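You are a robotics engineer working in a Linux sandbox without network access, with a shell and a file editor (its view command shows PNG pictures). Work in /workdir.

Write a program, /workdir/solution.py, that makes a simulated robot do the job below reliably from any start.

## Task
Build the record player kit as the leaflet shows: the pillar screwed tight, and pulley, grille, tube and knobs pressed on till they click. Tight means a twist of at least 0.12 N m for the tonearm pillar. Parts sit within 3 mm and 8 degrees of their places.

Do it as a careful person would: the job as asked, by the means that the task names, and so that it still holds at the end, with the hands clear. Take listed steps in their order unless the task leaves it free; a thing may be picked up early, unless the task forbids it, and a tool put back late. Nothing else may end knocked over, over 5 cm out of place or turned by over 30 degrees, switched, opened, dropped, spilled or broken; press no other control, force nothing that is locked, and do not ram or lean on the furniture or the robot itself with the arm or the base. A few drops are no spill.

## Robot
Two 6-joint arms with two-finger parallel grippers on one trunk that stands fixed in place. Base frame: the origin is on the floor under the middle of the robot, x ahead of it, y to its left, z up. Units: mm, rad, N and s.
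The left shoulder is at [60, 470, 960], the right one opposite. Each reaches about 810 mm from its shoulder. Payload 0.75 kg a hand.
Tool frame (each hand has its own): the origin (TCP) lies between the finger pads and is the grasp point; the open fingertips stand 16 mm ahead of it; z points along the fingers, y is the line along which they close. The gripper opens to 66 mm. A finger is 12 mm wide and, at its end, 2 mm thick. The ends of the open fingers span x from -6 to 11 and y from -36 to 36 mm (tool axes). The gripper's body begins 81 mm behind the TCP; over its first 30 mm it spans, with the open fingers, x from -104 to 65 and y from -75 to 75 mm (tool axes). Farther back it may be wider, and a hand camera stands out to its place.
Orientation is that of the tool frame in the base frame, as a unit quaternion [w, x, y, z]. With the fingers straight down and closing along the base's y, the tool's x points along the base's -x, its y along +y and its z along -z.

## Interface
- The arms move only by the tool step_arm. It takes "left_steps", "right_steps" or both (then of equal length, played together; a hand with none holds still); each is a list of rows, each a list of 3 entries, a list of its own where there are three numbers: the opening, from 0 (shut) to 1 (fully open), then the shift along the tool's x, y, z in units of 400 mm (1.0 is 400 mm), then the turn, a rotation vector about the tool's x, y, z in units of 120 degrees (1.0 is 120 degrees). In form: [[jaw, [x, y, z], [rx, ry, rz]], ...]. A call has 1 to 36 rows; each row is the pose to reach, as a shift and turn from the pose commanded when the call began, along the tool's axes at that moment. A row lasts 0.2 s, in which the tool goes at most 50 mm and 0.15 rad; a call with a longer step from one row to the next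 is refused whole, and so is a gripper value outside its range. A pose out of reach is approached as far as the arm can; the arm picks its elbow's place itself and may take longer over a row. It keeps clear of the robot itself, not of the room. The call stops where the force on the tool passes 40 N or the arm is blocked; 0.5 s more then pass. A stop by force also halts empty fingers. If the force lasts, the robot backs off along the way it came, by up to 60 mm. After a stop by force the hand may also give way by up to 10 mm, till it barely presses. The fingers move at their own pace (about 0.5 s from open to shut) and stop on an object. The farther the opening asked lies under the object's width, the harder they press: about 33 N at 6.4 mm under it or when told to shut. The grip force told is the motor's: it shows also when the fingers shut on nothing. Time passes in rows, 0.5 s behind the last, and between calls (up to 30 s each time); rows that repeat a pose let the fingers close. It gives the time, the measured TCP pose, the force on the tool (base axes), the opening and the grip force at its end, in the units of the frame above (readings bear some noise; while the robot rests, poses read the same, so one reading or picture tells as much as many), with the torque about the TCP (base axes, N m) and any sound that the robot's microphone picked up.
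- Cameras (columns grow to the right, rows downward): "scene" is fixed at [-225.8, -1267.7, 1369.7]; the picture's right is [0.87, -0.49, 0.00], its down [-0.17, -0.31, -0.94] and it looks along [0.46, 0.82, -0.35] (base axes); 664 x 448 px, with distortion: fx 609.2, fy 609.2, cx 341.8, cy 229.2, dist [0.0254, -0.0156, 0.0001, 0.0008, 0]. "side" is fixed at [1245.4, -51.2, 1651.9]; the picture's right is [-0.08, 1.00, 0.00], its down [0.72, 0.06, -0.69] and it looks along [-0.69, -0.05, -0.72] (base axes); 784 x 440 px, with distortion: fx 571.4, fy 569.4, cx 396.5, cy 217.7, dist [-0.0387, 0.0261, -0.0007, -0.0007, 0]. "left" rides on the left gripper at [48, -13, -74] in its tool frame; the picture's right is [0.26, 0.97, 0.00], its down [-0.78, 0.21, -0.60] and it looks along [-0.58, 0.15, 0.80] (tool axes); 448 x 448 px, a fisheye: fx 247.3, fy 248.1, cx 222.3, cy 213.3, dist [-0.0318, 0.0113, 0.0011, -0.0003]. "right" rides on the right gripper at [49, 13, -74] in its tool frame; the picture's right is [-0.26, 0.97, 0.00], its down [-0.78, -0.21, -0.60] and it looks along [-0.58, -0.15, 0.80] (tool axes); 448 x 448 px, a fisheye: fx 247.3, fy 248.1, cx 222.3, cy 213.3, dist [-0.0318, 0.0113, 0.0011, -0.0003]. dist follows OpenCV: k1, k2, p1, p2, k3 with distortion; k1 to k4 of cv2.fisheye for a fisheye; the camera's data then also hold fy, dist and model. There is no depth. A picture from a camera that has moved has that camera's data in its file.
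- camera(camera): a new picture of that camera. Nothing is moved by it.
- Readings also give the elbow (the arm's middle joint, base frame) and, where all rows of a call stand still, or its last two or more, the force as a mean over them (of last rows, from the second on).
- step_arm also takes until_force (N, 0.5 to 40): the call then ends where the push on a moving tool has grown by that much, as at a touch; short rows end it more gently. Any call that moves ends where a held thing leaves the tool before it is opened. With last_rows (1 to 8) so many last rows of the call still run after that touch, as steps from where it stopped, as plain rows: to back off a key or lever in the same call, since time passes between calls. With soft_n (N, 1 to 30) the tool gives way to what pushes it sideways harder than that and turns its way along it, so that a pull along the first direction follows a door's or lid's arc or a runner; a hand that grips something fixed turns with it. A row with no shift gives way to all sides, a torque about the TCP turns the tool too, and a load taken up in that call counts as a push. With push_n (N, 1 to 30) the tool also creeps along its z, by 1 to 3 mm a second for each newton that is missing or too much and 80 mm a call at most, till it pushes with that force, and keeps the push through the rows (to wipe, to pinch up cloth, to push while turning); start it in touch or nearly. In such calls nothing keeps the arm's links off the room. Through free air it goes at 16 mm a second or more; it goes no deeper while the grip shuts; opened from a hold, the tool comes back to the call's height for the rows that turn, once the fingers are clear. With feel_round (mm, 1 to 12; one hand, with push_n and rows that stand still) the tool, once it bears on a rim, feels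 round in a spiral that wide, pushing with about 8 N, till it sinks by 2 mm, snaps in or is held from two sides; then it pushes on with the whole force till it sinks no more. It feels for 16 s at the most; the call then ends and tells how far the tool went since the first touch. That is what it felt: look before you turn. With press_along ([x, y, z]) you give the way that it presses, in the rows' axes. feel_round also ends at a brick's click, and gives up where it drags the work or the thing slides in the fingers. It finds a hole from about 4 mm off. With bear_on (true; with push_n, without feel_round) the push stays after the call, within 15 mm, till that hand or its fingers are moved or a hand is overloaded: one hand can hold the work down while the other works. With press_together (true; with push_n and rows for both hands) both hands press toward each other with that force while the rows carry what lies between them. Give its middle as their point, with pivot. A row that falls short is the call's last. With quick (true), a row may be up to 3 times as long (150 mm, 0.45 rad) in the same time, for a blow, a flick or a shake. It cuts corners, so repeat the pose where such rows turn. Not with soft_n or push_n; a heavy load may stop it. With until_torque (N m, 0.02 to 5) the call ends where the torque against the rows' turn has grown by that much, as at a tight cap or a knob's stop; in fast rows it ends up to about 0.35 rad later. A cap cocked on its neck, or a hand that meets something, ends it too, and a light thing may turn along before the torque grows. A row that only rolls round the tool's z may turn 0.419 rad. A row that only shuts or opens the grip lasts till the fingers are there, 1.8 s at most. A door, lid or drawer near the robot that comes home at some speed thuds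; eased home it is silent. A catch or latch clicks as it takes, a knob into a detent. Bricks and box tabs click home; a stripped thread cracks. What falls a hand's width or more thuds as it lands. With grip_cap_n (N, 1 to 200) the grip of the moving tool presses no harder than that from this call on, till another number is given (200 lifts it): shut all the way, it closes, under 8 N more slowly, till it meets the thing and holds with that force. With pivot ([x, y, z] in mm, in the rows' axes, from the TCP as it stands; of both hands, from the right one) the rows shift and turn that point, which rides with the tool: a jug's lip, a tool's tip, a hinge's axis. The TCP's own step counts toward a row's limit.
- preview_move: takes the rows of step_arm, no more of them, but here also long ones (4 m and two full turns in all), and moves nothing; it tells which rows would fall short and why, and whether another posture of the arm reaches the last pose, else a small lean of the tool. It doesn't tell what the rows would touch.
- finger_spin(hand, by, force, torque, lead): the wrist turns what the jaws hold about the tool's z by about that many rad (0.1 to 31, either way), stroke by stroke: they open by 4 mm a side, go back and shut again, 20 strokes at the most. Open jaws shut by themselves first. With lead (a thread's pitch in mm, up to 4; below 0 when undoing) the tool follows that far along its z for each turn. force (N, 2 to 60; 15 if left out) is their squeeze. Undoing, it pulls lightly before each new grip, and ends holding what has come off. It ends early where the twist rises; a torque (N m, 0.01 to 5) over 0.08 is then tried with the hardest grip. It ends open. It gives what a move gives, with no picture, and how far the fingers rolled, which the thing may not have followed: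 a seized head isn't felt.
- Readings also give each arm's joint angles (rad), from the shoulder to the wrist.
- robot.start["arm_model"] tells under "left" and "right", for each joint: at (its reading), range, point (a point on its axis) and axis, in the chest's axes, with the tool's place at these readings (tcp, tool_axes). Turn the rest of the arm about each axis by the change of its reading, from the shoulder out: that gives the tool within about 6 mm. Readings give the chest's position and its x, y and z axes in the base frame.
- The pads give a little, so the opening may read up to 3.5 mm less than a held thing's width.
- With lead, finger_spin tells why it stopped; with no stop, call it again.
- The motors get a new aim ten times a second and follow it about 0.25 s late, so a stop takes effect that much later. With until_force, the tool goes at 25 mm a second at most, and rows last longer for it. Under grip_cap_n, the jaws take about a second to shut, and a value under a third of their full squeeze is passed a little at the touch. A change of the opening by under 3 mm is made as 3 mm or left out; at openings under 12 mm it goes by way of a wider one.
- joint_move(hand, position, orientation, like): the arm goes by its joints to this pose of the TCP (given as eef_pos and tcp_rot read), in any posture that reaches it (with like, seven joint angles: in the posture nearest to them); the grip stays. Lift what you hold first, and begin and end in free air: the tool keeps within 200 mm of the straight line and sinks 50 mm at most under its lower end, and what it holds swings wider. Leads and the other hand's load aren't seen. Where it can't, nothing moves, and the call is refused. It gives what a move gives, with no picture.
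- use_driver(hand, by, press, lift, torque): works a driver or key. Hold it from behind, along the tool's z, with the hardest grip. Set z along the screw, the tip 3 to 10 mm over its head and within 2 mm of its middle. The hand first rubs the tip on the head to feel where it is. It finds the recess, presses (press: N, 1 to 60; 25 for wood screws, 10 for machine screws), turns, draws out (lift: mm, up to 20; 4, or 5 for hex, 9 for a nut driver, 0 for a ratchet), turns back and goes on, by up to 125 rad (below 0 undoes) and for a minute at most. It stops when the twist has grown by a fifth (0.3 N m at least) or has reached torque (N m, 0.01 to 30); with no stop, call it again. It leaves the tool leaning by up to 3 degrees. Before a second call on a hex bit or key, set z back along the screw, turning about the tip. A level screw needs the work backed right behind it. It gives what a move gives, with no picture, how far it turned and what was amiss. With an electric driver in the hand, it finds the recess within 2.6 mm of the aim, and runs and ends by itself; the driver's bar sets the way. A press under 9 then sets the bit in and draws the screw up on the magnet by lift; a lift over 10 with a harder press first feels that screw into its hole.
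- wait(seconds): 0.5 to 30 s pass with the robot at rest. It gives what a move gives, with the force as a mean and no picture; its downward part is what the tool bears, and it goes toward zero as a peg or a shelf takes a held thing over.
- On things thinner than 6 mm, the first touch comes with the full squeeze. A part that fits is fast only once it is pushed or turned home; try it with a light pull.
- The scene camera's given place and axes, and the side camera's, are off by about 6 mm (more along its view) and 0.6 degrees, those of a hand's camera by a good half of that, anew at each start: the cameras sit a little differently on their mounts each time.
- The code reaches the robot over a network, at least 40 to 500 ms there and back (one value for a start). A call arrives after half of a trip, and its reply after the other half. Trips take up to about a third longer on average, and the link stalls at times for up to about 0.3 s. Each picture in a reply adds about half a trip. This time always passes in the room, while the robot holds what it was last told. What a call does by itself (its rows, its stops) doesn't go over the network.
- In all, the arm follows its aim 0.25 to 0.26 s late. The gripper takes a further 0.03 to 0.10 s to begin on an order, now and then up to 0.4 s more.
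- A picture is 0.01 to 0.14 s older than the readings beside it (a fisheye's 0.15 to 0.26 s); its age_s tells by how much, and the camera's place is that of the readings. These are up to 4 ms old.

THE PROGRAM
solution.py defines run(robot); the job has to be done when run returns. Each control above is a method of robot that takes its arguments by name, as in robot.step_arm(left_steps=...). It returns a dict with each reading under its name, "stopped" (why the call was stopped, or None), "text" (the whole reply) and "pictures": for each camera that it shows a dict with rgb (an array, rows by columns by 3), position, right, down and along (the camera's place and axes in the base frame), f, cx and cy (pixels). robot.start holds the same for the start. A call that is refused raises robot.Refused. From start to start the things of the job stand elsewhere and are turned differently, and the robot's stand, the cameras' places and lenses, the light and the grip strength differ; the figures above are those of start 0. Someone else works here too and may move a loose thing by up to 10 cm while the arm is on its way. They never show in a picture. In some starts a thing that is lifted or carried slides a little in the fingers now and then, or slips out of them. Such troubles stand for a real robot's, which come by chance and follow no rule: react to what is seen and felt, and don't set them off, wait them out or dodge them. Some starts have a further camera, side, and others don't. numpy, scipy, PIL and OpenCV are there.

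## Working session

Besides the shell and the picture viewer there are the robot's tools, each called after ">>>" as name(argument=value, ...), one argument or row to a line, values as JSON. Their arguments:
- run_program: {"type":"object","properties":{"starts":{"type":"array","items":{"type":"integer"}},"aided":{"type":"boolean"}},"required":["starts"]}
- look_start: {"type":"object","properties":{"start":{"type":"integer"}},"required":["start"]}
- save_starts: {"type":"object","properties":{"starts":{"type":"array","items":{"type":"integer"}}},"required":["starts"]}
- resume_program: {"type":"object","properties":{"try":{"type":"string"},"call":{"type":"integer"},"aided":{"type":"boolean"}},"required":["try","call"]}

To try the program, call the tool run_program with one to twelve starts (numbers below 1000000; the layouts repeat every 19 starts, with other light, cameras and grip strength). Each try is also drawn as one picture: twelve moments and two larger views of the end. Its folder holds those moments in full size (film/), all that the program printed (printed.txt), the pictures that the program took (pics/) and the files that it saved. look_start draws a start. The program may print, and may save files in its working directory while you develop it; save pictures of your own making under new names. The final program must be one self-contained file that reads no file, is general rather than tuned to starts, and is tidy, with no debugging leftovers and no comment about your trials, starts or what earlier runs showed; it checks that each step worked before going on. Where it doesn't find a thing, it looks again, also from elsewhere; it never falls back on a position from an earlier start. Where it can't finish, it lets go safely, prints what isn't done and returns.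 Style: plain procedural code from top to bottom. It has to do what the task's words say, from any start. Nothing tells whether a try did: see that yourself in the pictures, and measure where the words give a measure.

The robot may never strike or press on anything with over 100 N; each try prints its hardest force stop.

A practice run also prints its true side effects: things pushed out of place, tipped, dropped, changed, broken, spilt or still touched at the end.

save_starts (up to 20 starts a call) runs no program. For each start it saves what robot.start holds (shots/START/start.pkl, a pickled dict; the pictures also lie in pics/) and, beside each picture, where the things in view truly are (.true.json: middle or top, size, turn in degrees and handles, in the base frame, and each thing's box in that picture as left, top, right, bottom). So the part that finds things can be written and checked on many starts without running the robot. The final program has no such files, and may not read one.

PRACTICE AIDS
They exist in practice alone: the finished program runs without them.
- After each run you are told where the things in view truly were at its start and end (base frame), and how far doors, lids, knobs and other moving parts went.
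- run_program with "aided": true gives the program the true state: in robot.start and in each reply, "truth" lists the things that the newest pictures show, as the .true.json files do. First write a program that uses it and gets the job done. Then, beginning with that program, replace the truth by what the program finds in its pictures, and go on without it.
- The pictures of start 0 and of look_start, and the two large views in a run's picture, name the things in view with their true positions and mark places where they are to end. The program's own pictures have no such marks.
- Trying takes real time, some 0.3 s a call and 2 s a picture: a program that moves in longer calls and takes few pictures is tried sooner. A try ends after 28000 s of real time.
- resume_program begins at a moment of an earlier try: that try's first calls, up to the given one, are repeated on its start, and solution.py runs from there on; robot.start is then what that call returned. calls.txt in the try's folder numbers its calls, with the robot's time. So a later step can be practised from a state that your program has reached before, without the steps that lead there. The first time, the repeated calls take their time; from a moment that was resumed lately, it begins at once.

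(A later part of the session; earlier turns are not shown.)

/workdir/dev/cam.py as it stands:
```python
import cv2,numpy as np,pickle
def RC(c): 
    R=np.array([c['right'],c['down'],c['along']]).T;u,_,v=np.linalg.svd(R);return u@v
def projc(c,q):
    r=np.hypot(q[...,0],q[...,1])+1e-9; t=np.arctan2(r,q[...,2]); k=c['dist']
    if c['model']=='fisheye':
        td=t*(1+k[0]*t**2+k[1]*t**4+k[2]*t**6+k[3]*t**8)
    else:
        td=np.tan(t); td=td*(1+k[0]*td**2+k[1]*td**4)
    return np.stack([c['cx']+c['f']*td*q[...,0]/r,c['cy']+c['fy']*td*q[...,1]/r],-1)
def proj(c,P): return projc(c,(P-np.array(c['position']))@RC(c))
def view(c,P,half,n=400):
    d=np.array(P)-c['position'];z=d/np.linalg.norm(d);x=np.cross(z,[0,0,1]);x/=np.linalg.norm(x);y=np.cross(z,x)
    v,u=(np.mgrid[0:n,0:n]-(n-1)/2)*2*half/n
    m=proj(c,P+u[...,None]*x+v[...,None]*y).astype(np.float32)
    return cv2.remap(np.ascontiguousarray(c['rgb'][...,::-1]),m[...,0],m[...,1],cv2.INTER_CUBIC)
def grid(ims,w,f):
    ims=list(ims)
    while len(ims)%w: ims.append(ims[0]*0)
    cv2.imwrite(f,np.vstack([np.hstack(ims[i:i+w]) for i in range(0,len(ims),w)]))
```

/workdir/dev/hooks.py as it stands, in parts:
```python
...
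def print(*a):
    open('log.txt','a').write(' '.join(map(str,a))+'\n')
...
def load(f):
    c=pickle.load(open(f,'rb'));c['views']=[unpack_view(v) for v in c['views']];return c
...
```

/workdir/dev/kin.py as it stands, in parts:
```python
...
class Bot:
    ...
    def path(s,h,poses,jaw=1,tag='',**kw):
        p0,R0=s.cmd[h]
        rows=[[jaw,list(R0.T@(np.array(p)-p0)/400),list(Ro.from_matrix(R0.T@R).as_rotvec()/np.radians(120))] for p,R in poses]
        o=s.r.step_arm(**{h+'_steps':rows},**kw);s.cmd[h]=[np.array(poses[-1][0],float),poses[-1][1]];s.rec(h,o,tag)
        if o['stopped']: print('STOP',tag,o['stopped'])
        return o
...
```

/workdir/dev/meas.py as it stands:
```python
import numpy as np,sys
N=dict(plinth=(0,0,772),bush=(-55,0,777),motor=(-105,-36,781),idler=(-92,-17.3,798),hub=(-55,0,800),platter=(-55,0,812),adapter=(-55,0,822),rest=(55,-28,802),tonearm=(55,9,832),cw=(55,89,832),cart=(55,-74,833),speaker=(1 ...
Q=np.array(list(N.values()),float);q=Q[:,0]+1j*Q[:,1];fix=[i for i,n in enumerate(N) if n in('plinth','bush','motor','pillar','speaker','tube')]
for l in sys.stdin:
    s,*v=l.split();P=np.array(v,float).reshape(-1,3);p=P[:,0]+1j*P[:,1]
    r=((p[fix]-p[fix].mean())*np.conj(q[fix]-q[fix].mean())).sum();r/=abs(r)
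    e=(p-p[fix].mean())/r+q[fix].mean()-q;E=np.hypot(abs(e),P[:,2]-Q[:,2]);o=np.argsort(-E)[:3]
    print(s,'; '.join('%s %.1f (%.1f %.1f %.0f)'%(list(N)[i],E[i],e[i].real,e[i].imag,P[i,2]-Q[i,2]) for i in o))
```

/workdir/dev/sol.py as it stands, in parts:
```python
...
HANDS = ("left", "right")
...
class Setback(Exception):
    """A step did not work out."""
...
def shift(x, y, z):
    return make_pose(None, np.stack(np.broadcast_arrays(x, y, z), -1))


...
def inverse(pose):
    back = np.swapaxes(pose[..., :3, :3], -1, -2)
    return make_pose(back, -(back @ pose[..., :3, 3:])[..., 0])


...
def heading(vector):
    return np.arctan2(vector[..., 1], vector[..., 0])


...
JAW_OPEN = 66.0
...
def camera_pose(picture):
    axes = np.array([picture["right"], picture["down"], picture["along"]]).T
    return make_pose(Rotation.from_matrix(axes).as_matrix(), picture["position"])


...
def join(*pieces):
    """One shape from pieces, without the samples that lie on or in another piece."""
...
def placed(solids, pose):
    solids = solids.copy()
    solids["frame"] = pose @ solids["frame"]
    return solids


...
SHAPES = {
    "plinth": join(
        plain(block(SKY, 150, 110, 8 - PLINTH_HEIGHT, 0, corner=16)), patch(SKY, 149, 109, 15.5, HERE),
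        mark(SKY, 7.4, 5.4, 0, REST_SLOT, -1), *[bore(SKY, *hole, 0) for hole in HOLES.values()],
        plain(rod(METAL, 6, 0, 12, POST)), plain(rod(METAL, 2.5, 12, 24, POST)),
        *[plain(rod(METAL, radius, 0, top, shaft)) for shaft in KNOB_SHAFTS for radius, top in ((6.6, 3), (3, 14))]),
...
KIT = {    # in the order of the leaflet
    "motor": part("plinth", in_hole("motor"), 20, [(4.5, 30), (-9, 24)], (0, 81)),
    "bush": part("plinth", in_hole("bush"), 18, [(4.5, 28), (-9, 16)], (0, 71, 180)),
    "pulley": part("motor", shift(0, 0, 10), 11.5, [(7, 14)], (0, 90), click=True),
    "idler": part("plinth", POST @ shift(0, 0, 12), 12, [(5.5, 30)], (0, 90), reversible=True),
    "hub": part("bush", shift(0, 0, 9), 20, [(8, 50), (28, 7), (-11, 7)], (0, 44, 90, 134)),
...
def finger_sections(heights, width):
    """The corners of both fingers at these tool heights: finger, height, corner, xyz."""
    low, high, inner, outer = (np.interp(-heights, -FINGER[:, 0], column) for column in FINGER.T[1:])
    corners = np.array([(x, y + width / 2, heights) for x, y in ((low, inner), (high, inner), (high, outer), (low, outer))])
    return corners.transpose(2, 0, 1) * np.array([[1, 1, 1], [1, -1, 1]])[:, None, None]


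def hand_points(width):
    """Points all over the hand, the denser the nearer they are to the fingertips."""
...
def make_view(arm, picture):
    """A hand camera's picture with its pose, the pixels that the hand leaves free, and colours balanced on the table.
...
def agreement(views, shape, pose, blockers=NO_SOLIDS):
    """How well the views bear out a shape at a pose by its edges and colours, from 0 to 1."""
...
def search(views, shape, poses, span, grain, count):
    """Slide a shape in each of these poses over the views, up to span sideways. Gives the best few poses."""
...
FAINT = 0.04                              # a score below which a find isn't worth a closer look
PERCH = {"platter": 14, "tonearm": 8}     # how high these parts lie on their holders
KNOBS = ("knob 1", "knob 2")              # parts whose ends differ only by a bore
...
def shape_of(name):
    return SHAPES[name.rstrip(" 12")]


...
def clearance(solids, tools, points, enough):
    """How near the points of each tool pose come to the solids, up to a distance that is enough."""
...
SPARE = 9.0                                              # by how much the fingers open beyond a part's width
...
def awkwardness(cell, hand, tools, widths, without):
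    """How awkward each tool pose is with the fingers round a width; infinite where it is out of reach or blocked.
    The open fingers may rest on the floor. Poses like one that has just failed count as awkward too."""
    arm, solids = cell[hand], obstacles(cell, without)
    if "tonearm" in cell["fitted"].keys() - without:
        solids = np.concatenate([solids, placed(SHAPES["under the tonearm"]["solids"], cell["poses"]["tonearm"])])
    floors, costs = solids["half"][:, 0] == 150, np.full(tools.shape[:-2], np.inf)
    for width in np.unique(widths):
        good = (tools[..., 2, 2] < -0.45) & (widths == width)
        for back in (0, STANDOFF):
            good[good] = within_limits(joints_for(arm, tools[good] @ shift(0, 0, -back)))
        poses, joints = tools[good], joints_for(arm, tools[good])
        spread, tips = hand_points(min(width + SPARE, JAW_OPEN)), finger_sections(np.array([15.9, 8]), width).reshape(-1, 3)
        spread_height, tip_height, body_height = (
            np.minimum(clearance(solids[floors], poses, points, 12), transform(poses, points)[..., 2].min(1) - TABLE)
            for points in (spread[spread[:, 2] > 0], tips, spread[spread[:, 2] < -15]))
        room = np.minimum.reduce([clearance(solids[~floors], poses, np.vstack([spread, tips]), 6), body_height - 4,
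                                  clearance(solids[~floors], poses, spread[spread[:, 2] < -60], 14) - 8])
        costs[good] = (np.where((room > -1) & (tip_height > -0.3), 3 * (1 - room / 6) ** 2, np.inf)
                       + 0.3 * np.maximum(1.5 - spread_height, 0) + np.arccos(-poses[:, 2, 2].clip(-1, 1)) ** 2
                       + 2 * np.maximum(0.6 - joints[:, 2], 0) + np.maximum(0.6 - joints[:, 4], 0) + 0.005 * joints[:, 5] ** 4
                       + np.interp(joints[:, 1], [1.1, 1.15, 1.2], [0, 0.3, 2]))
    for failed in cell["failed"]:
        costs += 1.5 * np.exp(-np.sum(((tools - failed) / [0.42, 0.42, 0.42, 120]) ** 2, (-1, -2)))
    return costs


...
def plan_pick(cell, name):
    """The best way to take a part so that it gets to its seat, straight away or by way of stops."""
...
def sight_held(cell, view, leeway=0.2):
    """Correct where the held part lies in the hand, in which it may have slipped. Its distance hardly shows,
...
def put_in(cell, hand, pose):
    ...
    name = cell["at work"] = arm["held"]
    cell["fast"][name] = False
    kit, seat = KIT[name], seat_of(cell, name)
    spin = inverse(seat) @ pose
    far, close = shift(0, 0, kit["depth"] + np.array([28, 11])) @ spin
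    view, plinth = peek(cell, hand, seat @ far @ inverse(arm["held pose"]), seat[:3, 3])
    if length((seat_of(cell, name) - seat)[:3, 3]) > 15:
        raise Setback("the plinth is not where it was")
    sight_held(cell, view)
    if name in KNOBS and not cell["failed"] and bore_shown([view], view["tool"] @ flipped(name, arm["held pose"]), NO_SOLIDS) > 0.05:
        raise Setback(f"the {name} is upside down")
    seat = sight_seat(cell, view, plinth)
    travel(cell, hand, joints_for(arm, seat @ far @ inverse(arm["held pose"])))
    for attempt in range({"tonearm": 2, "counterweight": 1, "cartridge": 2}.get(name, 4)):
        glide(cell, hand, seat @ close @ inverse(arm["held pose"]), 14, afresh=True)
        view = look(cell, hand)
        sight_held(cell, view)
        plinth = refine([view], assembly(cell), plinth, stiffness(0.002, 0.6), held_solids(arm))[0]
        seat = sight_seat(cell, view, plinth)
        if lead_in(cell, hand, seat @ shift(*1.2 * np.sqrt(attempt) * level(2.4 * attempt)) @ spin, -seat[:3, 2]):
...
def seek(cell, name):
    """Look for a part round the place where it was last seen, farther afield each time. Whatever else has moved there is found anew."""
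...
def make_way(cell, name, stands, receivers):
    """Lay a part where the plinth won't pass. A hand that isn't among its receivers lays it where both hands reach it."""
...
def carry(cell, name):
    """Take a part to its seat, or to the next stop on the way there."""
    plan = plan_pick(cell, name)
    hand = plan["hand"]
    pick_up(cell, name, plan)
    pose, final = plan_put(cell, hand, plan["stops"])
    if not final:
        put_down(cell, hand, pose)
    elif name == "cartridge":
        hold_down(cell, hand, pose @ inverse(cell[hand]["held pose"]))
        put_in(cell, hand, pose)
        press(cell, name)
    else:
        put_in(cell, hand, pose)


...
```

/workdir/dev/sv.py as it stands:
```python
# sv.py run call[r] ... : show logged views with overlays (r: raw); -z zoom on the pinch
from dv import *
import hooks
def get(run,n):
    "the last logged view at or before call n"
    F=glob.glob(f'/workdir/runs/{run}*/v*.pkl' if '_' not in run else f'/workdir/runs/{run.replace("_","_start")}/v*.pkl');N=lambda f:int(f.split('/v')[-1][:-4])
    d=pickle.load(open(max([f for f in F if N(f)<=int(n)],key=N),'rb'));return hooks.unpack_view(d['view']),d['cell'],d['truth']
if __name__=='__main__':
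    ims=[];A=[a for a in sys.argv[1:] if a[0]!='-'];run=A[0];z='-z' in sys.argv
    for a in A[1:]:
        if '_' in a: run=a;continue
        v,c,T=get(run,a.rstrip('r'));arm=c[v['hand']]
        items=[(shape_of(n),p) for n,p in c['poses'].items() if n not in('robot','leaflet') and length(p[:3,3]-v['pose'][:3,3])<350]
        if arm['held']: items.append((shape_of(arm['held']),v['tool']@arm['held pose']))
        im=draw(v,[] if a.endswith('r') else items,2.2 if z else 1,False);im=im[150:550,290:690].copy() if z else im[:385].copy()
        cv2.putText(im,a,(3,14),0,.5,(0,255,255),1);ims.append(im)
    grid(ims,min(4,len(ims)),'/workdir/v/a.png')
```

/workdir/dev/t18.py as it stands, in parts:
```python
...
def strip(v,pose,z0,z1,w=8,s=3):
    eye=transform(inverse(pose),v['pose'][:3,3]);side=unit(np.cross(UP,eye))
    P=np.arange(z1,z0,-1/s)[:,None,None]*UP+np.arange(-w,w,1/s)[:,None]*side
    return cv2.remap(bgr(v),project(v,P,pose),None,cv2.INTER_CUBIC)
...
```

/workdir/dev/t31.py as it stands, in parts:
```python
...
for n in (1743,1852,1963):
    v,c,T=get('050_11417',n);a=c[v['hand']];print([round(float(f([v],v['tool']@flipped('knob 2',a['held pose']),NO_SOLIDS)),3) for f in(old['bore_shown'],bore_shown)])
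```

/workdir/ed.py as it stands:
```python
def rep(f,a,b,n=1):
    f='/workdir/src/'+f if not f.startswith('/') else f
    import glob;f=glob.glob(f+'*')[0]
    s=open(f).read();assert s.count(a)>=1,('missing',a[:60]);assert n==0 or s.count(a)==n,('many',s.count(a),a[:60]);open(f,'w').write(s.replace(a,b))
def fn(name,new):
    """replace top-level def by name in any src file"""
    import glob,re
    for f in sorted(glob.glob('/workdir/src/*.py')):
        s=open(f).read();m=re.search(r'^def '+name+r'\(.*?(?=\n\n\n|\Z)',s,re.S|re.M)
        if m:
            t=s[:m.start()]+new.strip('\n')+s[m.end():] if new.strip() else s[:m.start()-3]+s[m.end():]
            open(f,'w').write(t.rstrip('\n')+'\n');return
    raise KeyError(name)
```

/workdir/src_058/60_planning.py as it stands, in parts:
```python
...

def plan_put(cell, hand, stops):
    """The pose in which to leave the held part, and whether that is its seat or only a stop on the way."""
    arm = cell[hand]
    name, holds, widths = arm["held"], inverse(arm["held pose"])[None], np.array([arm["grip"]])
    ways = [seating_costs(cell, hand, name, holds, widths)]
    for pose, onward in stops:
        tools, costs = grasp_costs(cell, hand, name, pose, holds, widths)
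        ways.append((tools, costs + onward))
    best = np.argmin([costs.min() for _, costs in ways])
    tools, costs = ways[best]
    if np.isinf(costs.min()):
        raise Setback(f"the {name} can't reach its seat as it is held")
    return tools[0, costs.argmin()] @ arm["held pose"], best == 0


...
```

```bash
cd /workdir && python - <<'E'
from ed import *
rep('60_planning','''        spread, tips = hand_points(min(width + SPARE, JAW_OPEN)), finger_sections(np.array([15.9, 8]), width).reshape(-1, 3)
''','''        spread, shut = hand_points(min(width + SPARE, JAW_OPEN)), hand_points(width)
        tips, pads = finger_sections(np.array([15.9, 8]), width).reshape(-1, 3), shut[(shut[:, 2] > -35) & (shut[:, 2] < 8)]
''')
rep('60_planning','np.vstack([spread, tips]), 6)','np.vstack([spread, tips, pads]), 6)')
E
cat src/*.py > dev/sol.py; cp dev/final_058.py dev/old.py; cd dev; cat > t45.py <<'E'
from dv import *
import hooks,re,sol,old
from sv import get
from PIL import Image
import json
def show(r): return '%s w%d/%d pitch %.0f lean %.0f head %.0f cost %.1f'%(r['hand'],r['width'],r['span'],np.degrees(np.arccos(-r['hold'][2,2].clip(-1,1))),np.degrees(np.arccos(-r['tool'][2,2].clip(-1,1))),np.degrees(heading(r['tool'][:3,1])),r['cost'])
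if __name__=='__main__':
  print(sorted(glob.glob('../runs/057_start19005/ck4*')))
  v,c,T=get('057_19005',484)
  for M in(old,sol):
    t=time.time();r=M.plan_pick(c,'pulley');P=placed(SHAPES['pillar']['solids'],c['poses']['pillar'])
    print(show(r),'pillar clearance open/shut',[clearance(P,r['tool'][None],hand_points(w),12).round(1) for w in(23,14)],time.time()-t)
  # the in-hand score of the pulley in the failed try's pictures
  arm=c['right'];r=old.plan_pick(c,'pulley')
  for n in(441,445,573,577,592,680):
    p=json.load(open(f'../runs/059_start20905/pics/{n}_right.json'));p['rgb']=np.array(Image.open(f'../runs/059_start20905/pics/{n}_right.png'))[...,:3]
    arm.update(held='pulley',width=16 if n<500 else 12.6);arm['held pose']=inverse(r['hold'])
    arm['read']=camera_pose(p)@inverse(arm['given_mount']);arm.pop('tint',0)
    w=make_view(arm,p);sight_held(c,w,np.inf);print(n,agreement([w],SHAPES['pulley'],w['tool']@arm['held pose']))
E
python t45.py
```

```text
['../runs/057_start19005/ck436.pkl', '../runs/057_start19005/ck445.pkl', '../runs/057_start19005/ck474.pkl', '../runs/057_start19005/ck483.pkl']
right w14/14 pitch 30 lean 30 head 89 cost 6.6 pillar clearance open/shut [array([0.2]), array([-0.7])] 1.7137830257415771
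right w14/14 pitch 30 lean 30 head 89 cost 7.5 pillar clearance open/shut [array([0.2]), array([-0.7])] 1.746485710144043
441 0.0
445 0.0
573 0.006005684955146539
577 0.004438081216678337
592 0.0
680 0.00294546208316247
```

```bash
cd /workdir/dev && sed -i "s/for n in(441,445/arm.pop('tint')\n  for n in(425,441,445/; s/;arm.pop('tint',0)//" t45.py && python t45.py && python sv.py 057_19005 487 572 && python - <<'E'
import sys;sys.path.insert(0,'/workdir/dev')
import glob,re,collections,numpy as np
R=[]
for f in sorted(glob.glob('/workdir/runs/0[45]*/log.txt')):
    L=open(f).read().split('\n')
    for i,l in enumerate(L):
        m=re.search(r'#(\d+) plan_pick (knob \d|\w+) (left|right) w(\d+)/(\d+) .* cost ([\d.inf]+)',l)
        if m: R.append((float(m[6]),m[2],f.split('/')[-2],m[1],' | '.join(x.strip()[:48] for x in L[i+1:i+3])))
print(len(R))
for r in sorted(R)[::-1][:70]: print(r)
E
```

```text
['../runs/057_start19005/ck436.pkl', '../runs/057_start19005/ck445.pkl', '../runs/057_start19005/ck474.pkl', '../runs/057_start19005/ck483.pkl']
right w14/14 pitch 30 lean 30 head 89 cost 6.6 pillar clearance open/shut [array([0.2]), array([-0.7])] 1.7361431121826172
right w14/14 pitch 30 lean 30 head 89 cost 7.5 pillar clearance open/shut [array([0.2]), array([-0.7])] 1.86983323097229
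425 0.002993148054139506
441 0.0
445 0.0
573 0.006669406700863193
577 0.004877018616184481
592 0.0
680 0.0029602982203671695
696
(inf, 'tube', '050_start11408', '1142', "#1163 rake tube | Setback: the tube couldn't be taken as it lay")
(17.0, 'cartridge', '055_start17113', '1695', '#1707 grasp seen 0.30 miss [-0.3  1.4  0.8] widt | #1708 plan_put stop [521.  -6.] lean 54')
(12.7, 'platter', '050_start11406', '700', '#712 grasp seen 0.65 miss [ 0.1 -0.7  0.2] width | #715 held 0.64 moved [ 1.1 -0.8  0.4] w 44.2 til')
(12.6, 'cartridge', '052_start13313', '1007', '#1019 grasp seen 0.31 miss [-0.2  0.   0.3] widt | #1020 plan_put stop [ 295. -294.] lean 46')
(11.3, 'platter', '050_start11406', '782', '#792 grasp seen 0.72 miss [ 1.  -0.6  0.1] width | #795 held 0.57 moved [16.3 -0.8  2.6] w 44.0 til')
(10.2, 'tube', '050_start11406', '1379', '#1393 grasp seen 0.36 miss [0.6 2.2 0.1] width 1 | #1394 plan_put stop [ 271. -227.] lean 22')
(9.9, 'tube', '052_start13304', '1470', '#1482 grasp seen 0.24 miss [-0.6  1.7 -0.4] widt | #1483 plan_put stop [ 271. -243.] lean 22')
(9.7, 'tube', '057_start19006', '1517', '#1532 grasp seen 0.38 miss [-0.8  0.6 -0. ] widt | #1533 plan_put stop [ 271. -227.] lean 22')
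(9.4, 'pulley', '055_start17117', '473', '#486 grasp seen 0.37 miss [ 0.8 -1.3  1.4] width | #487 plan_put stop [523.   2.] lean 33')
(9.1, 'cartridge', '057_start19017', '1036', '#1049 grasp seen 0.53 miss [-0.7 -0.   0.8] widt | #1050 plan_put stop [518.  -7.] lean 47')
(9.0, 'cartridge', '055_start17117', '1222', 'Setback: the fingers missed the cartridge | == cartridge: call 1236, clock 2080, cpu 135, re')
(8.9, 'cartridge', '056_start17117', '294', '#310 grasp seen 0.54 miss [-0.5 -0.4  2. ] width | #311 plan_put stop [ 282. -295.] lean 47')
(8.8, 'cartridge', '050_start11417', '1172', 'Setback: the fingers missed the cartridge | == cartridge: call 1186, clock 1570, cpu 187, re')
(8.6, 'tube', '052_start13309', '1264', '#1280 grasp seen 0.27 miss [-2.7 -3.9  0.1] widt | #1281 plan_put stop [ 289. -205.] lean 1')
(8.3, 'cartridge', '057_start19013', '1017', '#1030 grasp seen 0.50 miss [1.3 0.5 0.5] width 1 | #1031 plan_put stop [ 295. -294.] lean 34')
(8.1, 'pulley', '052_start13316', '507', '#520 grasp seen 0.32 miss [-0.7  0.1  0.5] width | #521 plan_put stop [ 299. -254.] lean 45')
(8.1, 'bush', '052_start13304', '386', '#397 grasp seen 0.44 miss [0.  0.8 0.5] width 15 | #398 plan_put stop [246. 132.] lean 49')
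(7.9, 'bush', '050_start11404', '427', '#438 grasp seen 0.45 miss [ 0.5 -0.3  0.7] width | #439 plan_put stop [246. 132.] lean 49')
(7.8, 'pulley', '055_start17106', '695', '#706 grasp seen 0.29 miss [ 0.2 -0.6  0. ] width | #707 plan_put stop [314. 431.] lean 45')
(7.8, 'pulley', '050_start11404', '702', '#716 grasp seen 0.30 miss [-0.3 -0.4  0.1] width | #717 plan_put stop [350. 155.] lean 45')
(7.7, 'pulley', '050_start11404', '923', '#933 grasp seen 0.28 miss [ 0.6 -0.1  0.8] width | #934 plan_put stop [342. 145.] lean 30')
(7.5, 'bush', '050_start11403', '303', '#315 grasp seen 0.44 miss [-0.2 -0.5  0.2] width | #316 plan_put stop [294. 228.] lean 49')
(7.4, 'cartridge', '050_start11417', '1222', '#1235 grasp seen 0.46 miss [ 0.3  0.  -0.1] widt | Setback: the cartridge is not held as it should ')
(7.4, 'bush', '057_start19010', '261', '#273 grasp seen 0.45 miss [-0.5 -0.7  1.7] width | #274 plan_put stop [278. 164.] lean 49')
(7.2, 'pillar', '050_start11408', '729', '#742 grasp seen 0.30 miss [ 0.8 -1.8  0.6] width | #743 plan_put stop [ 305. -189.] lean 15')
(7.1, 'tube', '057_start19001', '1314', '#1325 grasp seen 0.38 miss [-0.1  0.6  0.1] widt | #1326 plan_put stop [ 287. -291.] lean 14')
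(7.1, 'platter', '057_start19006', '747', '#758 grasp seen 0.69 miss [ 0.7 -0.7  1.1] width | #761 held 0.68 moved [-0.   1.2 -1.5] w 43.9 til')
(7.1, 'bush', '052_start13310', '286', '#299 grasp seen 0.49 miss [0.7 0.8 1.6] width 14 | #300 plan_put stop [278. 148.] lean 49')
(7.0, 'tube', '052_start13301', '1152', '#1164 grasp seen 0.40 miss [0.8 0.4 0.4] width 2 | #1165 plan_put stop [ 287. -291.] lean 14')
(7.0, 'pulley', '055_start17106', '925', 'Setback: the pulley is not where it was | == pulley: call 928, clock 1389, cpu 122, real 1')
(7.0, 'pillar', '052_start13309', '719', '#735 grasp seen 0.29 miss [ 1.1  0.  -0.1] width | #736 plan_put seat lean 60')
(6.8, 'pulley', '052_start13305', '601', '#612 grasp seen 0.53 miss [-1.6 -0.7 -0.3] width | #613 plan_put seat lean 30')
(6.8, 'pillar', '057_start19005', '895', '#908 grasp seen 0.15 miss [-0.1  0.9  0.8] width | #909 plan_put stop [ 271. -211.] lean 23')
(6.7, 'tube', '057_start19010', '1184', '#1196 grasp seen 0.32 miss [-1.1 -0.3 -0.3] widt | #1197 plan_put stop [289. 173.] lean 24')
(6.6, 'pulley', '057_start19005', '484', 'Setback: the fingers missed the pulley | == pulley: call 500, clock 695, cpu 113, real 95')
(6.5, 'tube', '052_start13313', '1157', '#1172 grasp seen 0.32 miss [-0.6  1.9 -0.1] widt | #1173 plan_put stop [ 275. -287.] lean 9')
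(6.5, 'tube', '050_start11418', '1282', '#1297 grasp seen 0.40 miss [-1.   0.5  0.5] widt | #1298 plan_put stop [ 271. -211.] lean 31')
(6.5, 'pulley', '050_start11406', '502', '#514 grasp seen 0.41 miss [ 0.4 -0.5  1.5] width | #515 plan_put stop [ 277. -242.] lean 23')
(6.4, 'pulley', '057_start19006', '543', '#556 grasp seen 0.42 miss [-1.8  1.4  0.2] width | #557 plan_put stop [ 277. -242.] lean 23')
(6.4, 'pulley', '055_start17106', '1129', 'Setback: the fingers missed the pulley | == pulley: call 1146, clock 1696, cpu 135, real ')
(6.4, 'pulley', '055_start17106', '1022', 'Setback: the fingers missed the pulley | == pulley: call 1035, clock 1538, cpu 128, real ')
(6.3, 'tube', '055_start17113', '1902', '#1916 grasp seen 0.32 miss [-0.5  0.6  0.7] widt | #1917 plan_put stop [ 275. -303.] lean 9')
(6.3, 'pulley', '052_start13316', '392', '#405 grasp seen 0.52 miss [ 1.3 -1.1  0.4] width | #406 plan_put stop [ 293. -242.] lean 15')
(6.1, 'tube', '057_start19017', '1197', '#1213 grasp seen 0.38 miss [0.8 0.3 1.8] width 1 | #1214 plan_put stop [ 271. -275.] lean 14')
(6.1, 'tube', '057_start19013', '1366', '#1379 grasp seen 0.35 miss [-0.7  0.5  0.4] widt | #1380 plan_put stop [ 275. -287.] lean 9')
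(6.1, 'pulley', '052_start13315', '356', '#374 grasp seen 0.48 miss [2.4 0.  1.6] width 12 | #375 plan_put seat lean 38')
(6.1, 'pillar', '057_start19011', '701', '#720 grasp seen 0.25 miss [-1.6  0.9  1.1] width | #721 plan_put seat lean 52')
(6.0, 'tube', '050_start11417', '1431', '#1447 grasp seen 0.39 miss [-0.1 -0.4  2.1] widt | #1448 plan_put stop [ 271. -291.] lean 14')
(6.0, 'tube', '050_start11407', '1483', '#1497 grasp seen 0.31 miss [0.4 0.5 1.5] width 2 | #1498 plan_put stop [ 271. -227.] lean 6')
(6.0, 'platter', '057_start19006', '811', '#821 grasp seen 0.65 miss [ 0.4 -0.4  0.3] width | #824 held 0.69 moved [-0.   0.5 -0.3] w 43.9 til')
(6.0, 'pillar', '050_start11403', '739', '#753 grasp seen 0.33 miss [0.2 1.6 0.4] width 21 | #754 plan_put stop [511. -83.] lean 0')
(5.9, 'tonearm', '052_start13309', '894', '#908 grasp seen 0.30 miss [ 0.8 -1.   1. ] width | #909 plan_put stop [ 284. -103.] lean 15')
(5.9, 'pillar', '052_start13311', '718', '#734 grasp seen 0.28 miss [-0.1  1.5  1. ] width | #735 plan_put seat lean 52')
(5.8, 'tube', '052_start13310', '1106', '#1122 grasp seen 0.36 miss [-1.2  1.8  0.6] widt | #1123 plan_put seat lean 52')
(5.8, 'pillar', '052_start13305', '984', '#997 grasp seen 0.15 miss [ 0.9 -0.3 -0.1] width | #998 plan_put stop [513. -29.] lean 33')
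(5.8, 'pillar', '052_start13305', '927', 'Setback: the pillar is not where it was | == pillar: call 929, clock 1584, cpu 158, real 2')
(5.7, 'tube', '057_start19011', '1090', '#1106 grasp seen 0.37 miss [ 0.1  0.3 -0.1] widt | #1107 plan_put stop [ 301. -241.] lean 37')
(5.7, 'tube', '052_start13311', '1157', '#1170 grasp seen 0.34 miss [-0.2  0.6 -0.4] widt | #1171 plan_put stop [ 301. -241.] lean 37')
(5.7, 'tube', '050_start11408', '1184', '#1199 grasp seen 0.26 miss [-1.3  1.3  1.4] widt | #1200 plan_put stop [ 317. -177.] lean 1')
(5.7, 'tube', '050_start11406', '1407', '#1421 grasp seen 0.34 miss [-0.9 -1.  -0.3] widt | #1422 plan_put seat lean 45')
(5.6, 'tube', '052_start13304', '1511', '#1523 grasp seen 0.31 miss [ 1.4 -1.   0.4] widt | #1524 plan_put stop [ 259. -255.] lean 1')
(5.6, 'pulley', '052_start13305', '513', 'Setback: the fingers missed the pulley | == pulley: call 531, clock 948, cpu 132, real 13')
(5.5, 'tube', '057_start19006', '1547', '#1561 grasp seen 0.32 miss [-0.5  0.2  0.2] widt | #1562 plan_put seat lean 45')
(5.5, 'cartridge', '055_start17113', '1743', '#1759 grasp seen 0.49 miss [-0.5 -0.4  1.4] widt | #1760 plan_put stop [ 297. -314.] lean 23')
(5.4, 'pulley', '055_start17106', '607', '#620 grasp seen 0.47 miss [-0.3  0.7  1. ] width | #621 plan_put seat lean 60')
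(5.3, 'pulley', '055_start17106', '571', '#585 grasp seen 0.46 miss [1.  0.6 1.3] width 12 | #586 plan_put seat lean 60')
(5.3, 'pillar', '050_start11400', '1022', '#1041 grasp seen 0.23 miss [-0.3 -0.1  0.9] widt | #1042 plan_put stop [ 271. -179.] lean 30')
(5.2, 'pillar', '057_start19000', '750', '#766 grasp seen 0.26 miss [-0.1 -0.5  0.3] width | #767 plan_put stop [ 271. -211.] lean 30')
(5.1, 'tube', '057_start19015', '1143', '#1158 grasp seen 0.43 miss [-0.9  1.2  0.5] widt | #1159 plan_put stop [ 289. -269.] lean 29')
(5.1, 'tube', '052_start13315', '1131', '#1146 grasp seen 0.43 miss [0.  0.8 0.1] width 2 | #1147 plan_put stop [ 289. -269.] lean 29')
```

View /workdir/v/a.png

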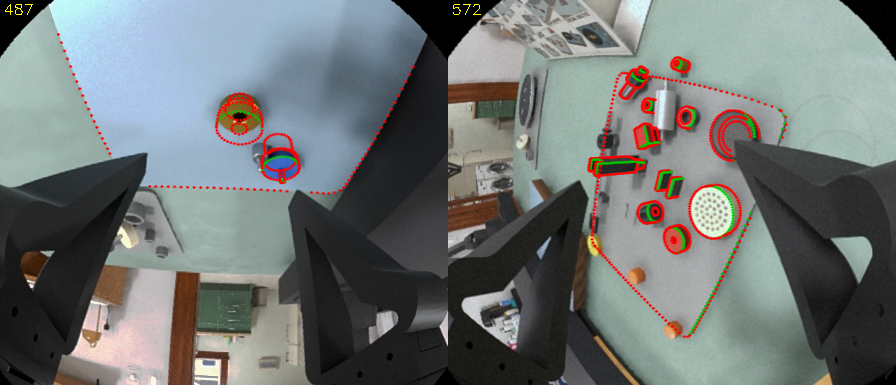

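```bash
cd /workdir/dev && cat > t46.py <<'E'
from dv import *
import hooks,re,sol,os
R=[]
for d in sorted(glob.glob('../runs/05*/log.txt')):
    d=os.path.dirname(d);L=open(d+'/log.txt').read().split('\n');N=sorted(int(f.split('/v')[-1][:-4]) for f in glob.glob(d+'/v*.pkl'))
    for i,l in enumerate(L):
        m=re.search(r'#(\d+) plan_pick (knob \d|\w+) (left|right) w(\d+)/(\d+) .* cost ([\d.]+)',l)
        if not m: continue
        n=[k for k in N if k>int(m[1])]
        if not n or n[0]>int(m[1])+9: continue
        D=pickle.load(open(f'{d}/v{n[0]}.pkl','rb'));c=D['cell'];tool=c[m[3]]['tool']@shift(0,0,45)
        if m[2] in c['fitted']: continue
        o=[(clearance(placed(shape_of(k)['solids'],p),tool[None],hand_points(int(m[4])),12)[0],k) for k,p in c['poses'].items() if k in KIT and k not in c['fitted'] and k!=m[2]]
        if o: R.append((round(float(min(o)[0]),1),min(o)[1],m[2],d[-14:],m[1],' | '.join(x.strip()[:60] for x in L[i+1:i+3])))
print(len(R),[(t,sum(r[0]<t for r in R)) for t in(0,1,2,3,4,6,8)])
for r in sorted(R)[:28]: print(*r)
E
python t46.py
```

```text
641 [(0, 1), (1, 3), (2, 4), (3, 5), (4, 9), (6, 16), (8, 23)]
-1.4 tonearm pulley 055_start17113 548 #558 grasp seen 0.33 miss [-0.3  0.7 -0.1] width 12.8 | #559 plan_put seat lean 52
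0.1 pillar pulley 052_start13305 601 #612 grasp seen 0.53 miss [-1.6 -0.7 -0.3] width 12.8 | #613 plan_put seat lean 30
0.5 pillar pulley 057_start19005 570 #585 grasp seen 0.06 miss [ 3.1  1.2 -0.4] width 12.6 | #586 plan_put seat lean 38
1.5 pillar pulley 052_start13305 513 Setback: the fingers missed the pulley | == pulley: call 531, clock 948, cpu 132, real 1308
2.8 tube pulley 055_start17106 607 #620 grasp seen 0.47 miss [-0.3  0.7  1. ] width 12.9 | #621 plan_put seat lean 60
3.4 grille pillar 052_start13304 893 #908 grasp seen 0.18 miss [ 0.1 -0.2  0.1] width 21.6 | #909 row 7 (right hand): the held thing left the tool
3.4 tube cartridge 050_start11417 1222 #1235 grasp seen 0.46 miss [ 0.3  0.  -0.1] width 27.6 | Setback: the cartridge is not held as it should be
3.5 pillar pulley 057_start19005 484 Setback: the fingers missed the pulley | == pulley: call 500, clock 695, cpu 113, real 956
3.8 speaker tube 052_start13309 1264 #1280 grasp seen 0.27 miss [-2.7 -3.9  0.1] width 18.0 | #1281 plan_put stop [ 289. -205.] lean 1
4.2 tube cartridge 057_start19017 1036 #1049 grasp seen 0.53 miss [-0.7 -0.   0.8] width 23.0 | #1050 plan_put stop [518.  -7.] lean 47
4.6 tube cartridge 056_start17117 294 #310 grasp seen 0.54 miss [-0.5 -0.4  2. ] width 22.8 | #311 plan_put stop [ 282. -295.] lean 47
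4.8 rest pulley 050_start11418 584 #594 grasp seen 0.46 miss [-0.5  0.   2.1] width 12.8 | #595 plan_put seat lean 8
4.9 rest pulley 055_start17113 501 #514 grasp seen 0.37 miss [-0.5  0.1  0.7] width 12.8 | #515 plan_put seat lean 7
4.9 tube cartridge 055_start17113 1695 #1707 grasp seen 0.30 miss [-0.3  1.4  0.8] width 24.6 | #1708 plan_put stop [521.  -6.] lean 54
5.1 rest pulley 050_start11400 688 #702 grasp seen 0.48 miss [ 0.6 -0.5  0.5] width 12.8 | #703 plan_put seat lean 38
5.7 platter hub 052_start13302 546 #564 grasp seen 0.29 miss [ 0.2 -0.2  0.5] width 48.1 | #565 plan_put seat lean 15
6.6 rest pulley 052_start13309 373 Setback: the pulley is not where it was | == pulley: call 376, clock 658, cpu 112, real 1032
6.9 tube pulley 055_start17106 571 #585 grasp seen 0.46 miss [1.  0.6 1.3] width 12.9 | #586 plan_put seat lean 60
7.1 speaker tube 052_start13304 1470 #1482 grasp seen 0.24 miss [-0.6  1.7 -0.4] width 20.2 | #1483 plan_put stop [ 271. -243.] lean 22
7.2 tube cartridge 052_start13313 1007 #1019 grasp seen 0.31 miss [-0.2  0.   0.3] width 24.5 | #1020 plan_put stop [ 295. -294.] lean 46
7.3 tube pulley 057_start19006 543 #556 grasp seen 0.42 miss [-1.8  1.4  0.2] width 12.7 | #557 plan_put stop [ 277. -242.] lean 23
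7.9 cartridge pulley 052_start13309 390 #400 grasp seen 0.50 miss [-0.2 -0.1  0.6] width 12.6 | #401 plan_put seat lean 0
7.9 hub bush 052_start13302 339 #349 grasp seen 0.47 miss [-0.2  1.6  0.9] width 26.5 | #350 plan_put seat lean 0
8.2 speaker pillar 052_start13304 938 #950 grasp seen 0.30 miss [0.3 0.4 0.6] width 21.4 | #951 plan_put stop [ 259. -255.] lean 8
8.4 hub bush 057_start19002 301 #312 grasp seen 0.37 miss [-1.   0.3  0.2] width 26.8 | #313 plan_put seat lean 0
8.5 tonearm pulley 057_start19002 384 #398 grasp seen 0.31 miss [ 1.4  0.1 -0. ] width 12.8 | #399 plan_put seat lean 22
8.6 tonearm pulley 050_start11403 415 #427 grasp seen 0.35 miss [-0.5  0.2  1.6] width 12.6 | #428 plan_put seat lean 0
8.9 rest pulley 052_start13315 356 #374 grasp seen 0.48 miss [2.4 0.  1.6] width 12.6 | #375 plan_put seat lean 38
```

```bash
cd /workdir && cp src_058/60_planning.py src/ && diff -r src src_058 && python - <<'E'
from ed import *
rep('60_planning','''def plan_put(cell, hand, stops):''','''def crowding(cell, name, plan):
    """The small loose parts that the fingers might catch as they take a part by a plan."""
    fingers = np.vstack([hand_points(plan["width"]), hand_points(plan["span"] + SPARE)])
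    others = [other for other in KIT if other in cell["poses"] and other not in (name, *PERCH, *cell["fitted"])]
    return [other for other in others if np.isfinite(plan["cost"])
            and clearance(placed(shape_of(other)["solids"], cell["poses"][other]), plan["tool"][None], fingers, 3)[0] < 2]


def plan_put(cell, hand, stops):''')
rep('90_run','''    """Take a part to its seat, or to the next stop on the way there."""
    plan = plan_pick(cell, name)
    hand = plan["hand"]
''','''    """Take a part to its seat, or to the next stop on the way there. A part that crowds it is laid aside first."""
    plan = plan_pick(cell, name)
    hand, in_the_way = plan["hand"], crowding(cell, name, plan)
    if in_the_way and len(cell["failed"]) < 3:
        make_way(cell, in_the_way[0], [cell["poses"]["plinth"]], HANDS)
        seek(cell, in_the_way[0])
        return
''')
rep('70_handling','''    sight_held(cell, view)
    if name in KNOBS and''','''    sight_held(cell, view)
    if agreement([view], shape_of(name), view["tool"] @ arm["held pose"]) < FAINT / (1 + len(cell["failed"])):
        raise Setback(f"the {name} doesn't show in the fingers")
    if name in KNOBS and''')
E
./build.sh; cd dev; cat > t47.py <<'E'
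from t45 import *
for run,n,name in [('055_17113',548,'pulley'),('052_13305',513,'pulley'),('052_13305',601,'pulley'),('057_19005',484,'pulley'),('055_17106',607,'pulley'),('052_13304',893,'pillar'),('050_11417',1222,'cartridge'),('050_11417',1172,'cartridge'),('052_13309',1264,'tube'),('057_19017',1036,'cartridge'),('056_17117',294,'cartridge'),('050_11418',584,'pulley'),('055_17113',501,'pulley'),('055_17113',1695,'cartridge'),('050_11400',688,'pulley'),('052_13309',373,'pulley'),('052_13304',1470,'tube'),('052_13313',1007,'cartridge'),('057_19006',543,'pulley')]:
    N=sorted(int(f.split('/v')[-1][:-4]) for f in glob.glob('../runs/'+run.replace('_','_start')+'/v*.pkl'))
    v,c,T=get(run,[k for k in N if k>n][0]);r=plan_pick(c,name);cr=crowding(c,name,r)
    F=np.vstack([hand_points(r['width']),hand_points(r['span']+SPARE)])
    o=min((round(clearance(placed(shape_of(k)['solids'],p),r['tool'][None],F,12)[0],1),k) for k,p in c['poses'].items() if k in KIT and k not in c['fitted'] and k!=name)
    print(run,n,name,show(r),o,cr)
    if cr:
        sol.pick_up=lambda c,n,p:print('    take',n,show(p),crowding(c,n,p));sol.put_aside=lambda c,h,p:print('    to',p)
        make_way(c,cr[0],[c['poses']['plinth']],HANDS)
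E
python t47.py
```

```text
055_17113 548 pulley right w14/14 pitch 52 lean 36 head 90 cost 5.1 (np.float64(-0.7), 'tonearm') []
052_13305 513 pulley right w14/14 pitch 38 lean 36 head -30 cost 5.6 (np.float64(-0.8), 'pillar') ['pillar']
    take pillar right w23/23 pitch 112 lean 27 head 106 cost 1.8 []
    to [ 280. -232.  754.]
052_13305 601 pulley right w14/14 pitch 30 lean 30 head 105 cost 6.8 (np.float64(-0.5), 'pillar') ['pillar']
    take pillar right w23/23 pitch 112 lean 27 head 106 cost 1.8 []
    to [ 280. -232.  754.]
057_19005 484 pulley right w14/14 pitch 30 lean 30 head 89 cost 6.6 (np.float64(-0.7), 'pillar') ['pillar']
    take pillar right w23/23 pitch 112 lean 28 head 106 cost 1.7 []
    to [ 280. -232.  754.]
055_17106 607 pulley right w14/14 pitch 60 lean 30 head 85 cost 5.4 (np.float64(4.9), 'tube') []
052_13304 893 pillar right w23/23 pitch 38 lean 43 head -178 cost 1.5 (np.float64(3.0), 'grille') []
050_11417 1222 cartridge right w24/43 pitch 105 lean 31 head -61 cost 7.4 (np.float64(4.1), 'tube') []
050_11417 1172 cartridge right w22/22 pitch 90 lean 37 head 114 cost 9.4 (np.float64(-0.3), 'tube') ['tube']
    take tube right w20/20 pitch 105 lean 15 head -102 cost 1.8 []
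    to [ 280. -312.  754.]
052_13309 1264 tube right w20/20 pitch 90 lean 45 head -173 cost 8.9 (np.float64(5.7), 'speaker') []
057_19017 1036 cartridge right w22/22 pitch 90 lean 36 head 115 cost 9.1 (np.float64(0.3), 'tube') ['tube']
    take tube right w20/20 pitch 105 lean 14 head -101 cost 1.9 []
    to [ 280. -296.  754.]
056_17117 294 cartridge right w22/22 pitch 90 lean 37 head 115 cost 8.9 (np.float64(0.4), 'tube') ['tube']
    take tube right w20/20 pitch 105 lean 13 head -101 cost 1.8 []
    to [ 280. -296.  754.]
050_11418 584 pulley right w14/14 pitch 8 lean 8 head 164 cost 0.3 (np.float64(4.7), 'rest') []
055_17113 501 pulley right w14/14 pitch 7 lean 8 head 3 cost 0.2 (np.float64(6.5), 'rest') []
055_17113 1695 cartridge right w22/28 pitch 90 lean 34 head -48 cost 7.7 (np.float64(4.1), 'tube') []
050_11400 688 pulley right w14/14 pitch 38 lean 39 head -5 cost 2.3 (np.float64(4.9), 'rest') []
052_13309 373 pulley right w14/14 pitch 0 lean 0 head 97 cost 0.2 (np.float64(5.5), 'rest') []
052_13304 1470 tube right w22/22 pitch 113 lean 36 head -37 cost 9.9 (np.float64(0.8), 'speaker') ['speaker']
    take speaker right w42/42 pitch 15 lean 12 head 119 cost 0.6 []
    to [ 280. -264.  754.]
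052_13313 1007 cartridge right w22/22 pitch 90 lean 40 head -28 cost 10.2 (np.float64(7.2), 'tube') []
057_19006 543 pulley right w14/14 pitch 112 lean 24 head 86 cost 6.4 (np.float64(5.6), 'tube') []
```

```bash
cd /workdir && python dev/meas.py <<'E'
20900 292 39 772 292 94 777 256 144 781 275 131 798 292 94 800 292 94 812 292 94 822 263 -16 802 300 -16 832 380 -17 832 217 -15 833 363 -74 778 256 144 797 353 -17 804 363 -74 788 296 -73 804
20901 285 -39 772 284 16 777 249 66 781 267 52 798 285 16 800 285 15 812 285 15 822 257 -94 802 294 -94 832 375 -94 832 211 -93 833 358 -151 778 249 66 797 347 -94 804 357 -151 788 290 -151 804
20902 352 -84 772 297 -82 777 245 -115 781 259 -97 798 297 -82 800 297 -82 812 297 -82 822 405 -115 802 407 -78 832 412 2 832 401 -162 834 468 -18 778 245 -115 797 410 -25 804 467 -18 788 464 -85 804
20910 363 -42 772 310 -55 777 270 -101 781 278 -80 798 310 -55 800 310 -55 812 310 -55 822 423 -56 802 414 -20 832 396 59 832 433 -101 833 456 55 778 270 -101 797 402 31 804 456 54 788 471 -11 804
20911 293 42 772 293 97 777 256 146 781 275 134 798 292 97 800 293 97 812 292 98 822 265 -13 802 302 -13 832 382 -13 832 219 -12 833 365 -70 778 256 146 797 355 -13 804 366 -70 788 299 -70 804
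20915 299 17 772 299 72 777 264 122 781 282 109 798 299 73 800 300 73 812 299 72 822 270 -38 802 307 -38 832 388 -39 832 224 -37 834 369 -96 778 264 122 797 360 -39 804 369 -96 788 302 -95 804
E
diff dev/final_058.py solution.py; cp -r src src_060; cp solution.py dev/final_060.py
```

```text
20900 cart 0.8 (-0.7 -0.3 0); pillar 0.5 (0.4 -0.3 0); plinth 0.4 (-0.2 0.4 0)
20901 cart 1.3 (-1.3 -0.1 0); adapter 1.0 (0.9 0.3 0); platter 1.0 (0.9 0.3 0)
20902 cart 2.6 (-2.1 -1.1 1); cw 0.6 (0.6 0.2 0); speaker 0.5 (0.5 0.1 0)
20910 cw 1.4 (0.3 1.4 0); cart 1.2 (-1.2 0.2 0); speaker 0.8 (0.7 0.5 0)
20911 cart 1.7 (-1.7 -0.2 0); adapter 1.4 (-1.3 -0.6 0); hub 0.6 (-0.3 -0.6 0)
20915 platter 1.3 (-1.1 0.7 0); cw 1.2 (-0.3 1.1 0); hub 1.2 (-1.1 -0.3 0)
1545a1546,1553
> def crowding(cell, name, plan):
>     """The small loose parts that the fingers might catch as they take a part by a plan."""
>     fingers = np.vstack([hand_points(plan["width"]), hand_points(plan["span"] + SPARE)])
>     others = [other for other in KIT if other in cell["poses"] and other not in (name, *PERCH, *cell["fitted"])]
>     return [other for other in others if np.isfinite(plan["cost"])
>             and clearance(placed(shape_of(other)["solids"], cell["poses"][other]), plan["tool"][None], fingers, 3)[0] < 2]
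> 
> 
2033a2042,2043
>     if agreement([view], shape_of(name), view["tool"] @ arm["held pose"]) < FAINT / (1 + len(cell["failed"])):
>         raise Setback(f"the {name} doesn't show in the fingers")
2184c2194
<     """Take a part to its seat, or to the next stop on the way there."""
---
>     """Take a part to its seat, or to the next stop on the way there. A part that crowds it is laid aside first."""
2186c2196,2200
<     hand = plan["hand"]
---
>     hand, in_the_way = plan["hand"], crowding(cell, name, plan)
>     if in_the_way and len(cell["failed"]) < 3:
>         make_way(cell, in_the_way[0], [cell["poses"]["plinth"]], HANDS)
>         seek(cell, in_the_way[0])
>         return
```

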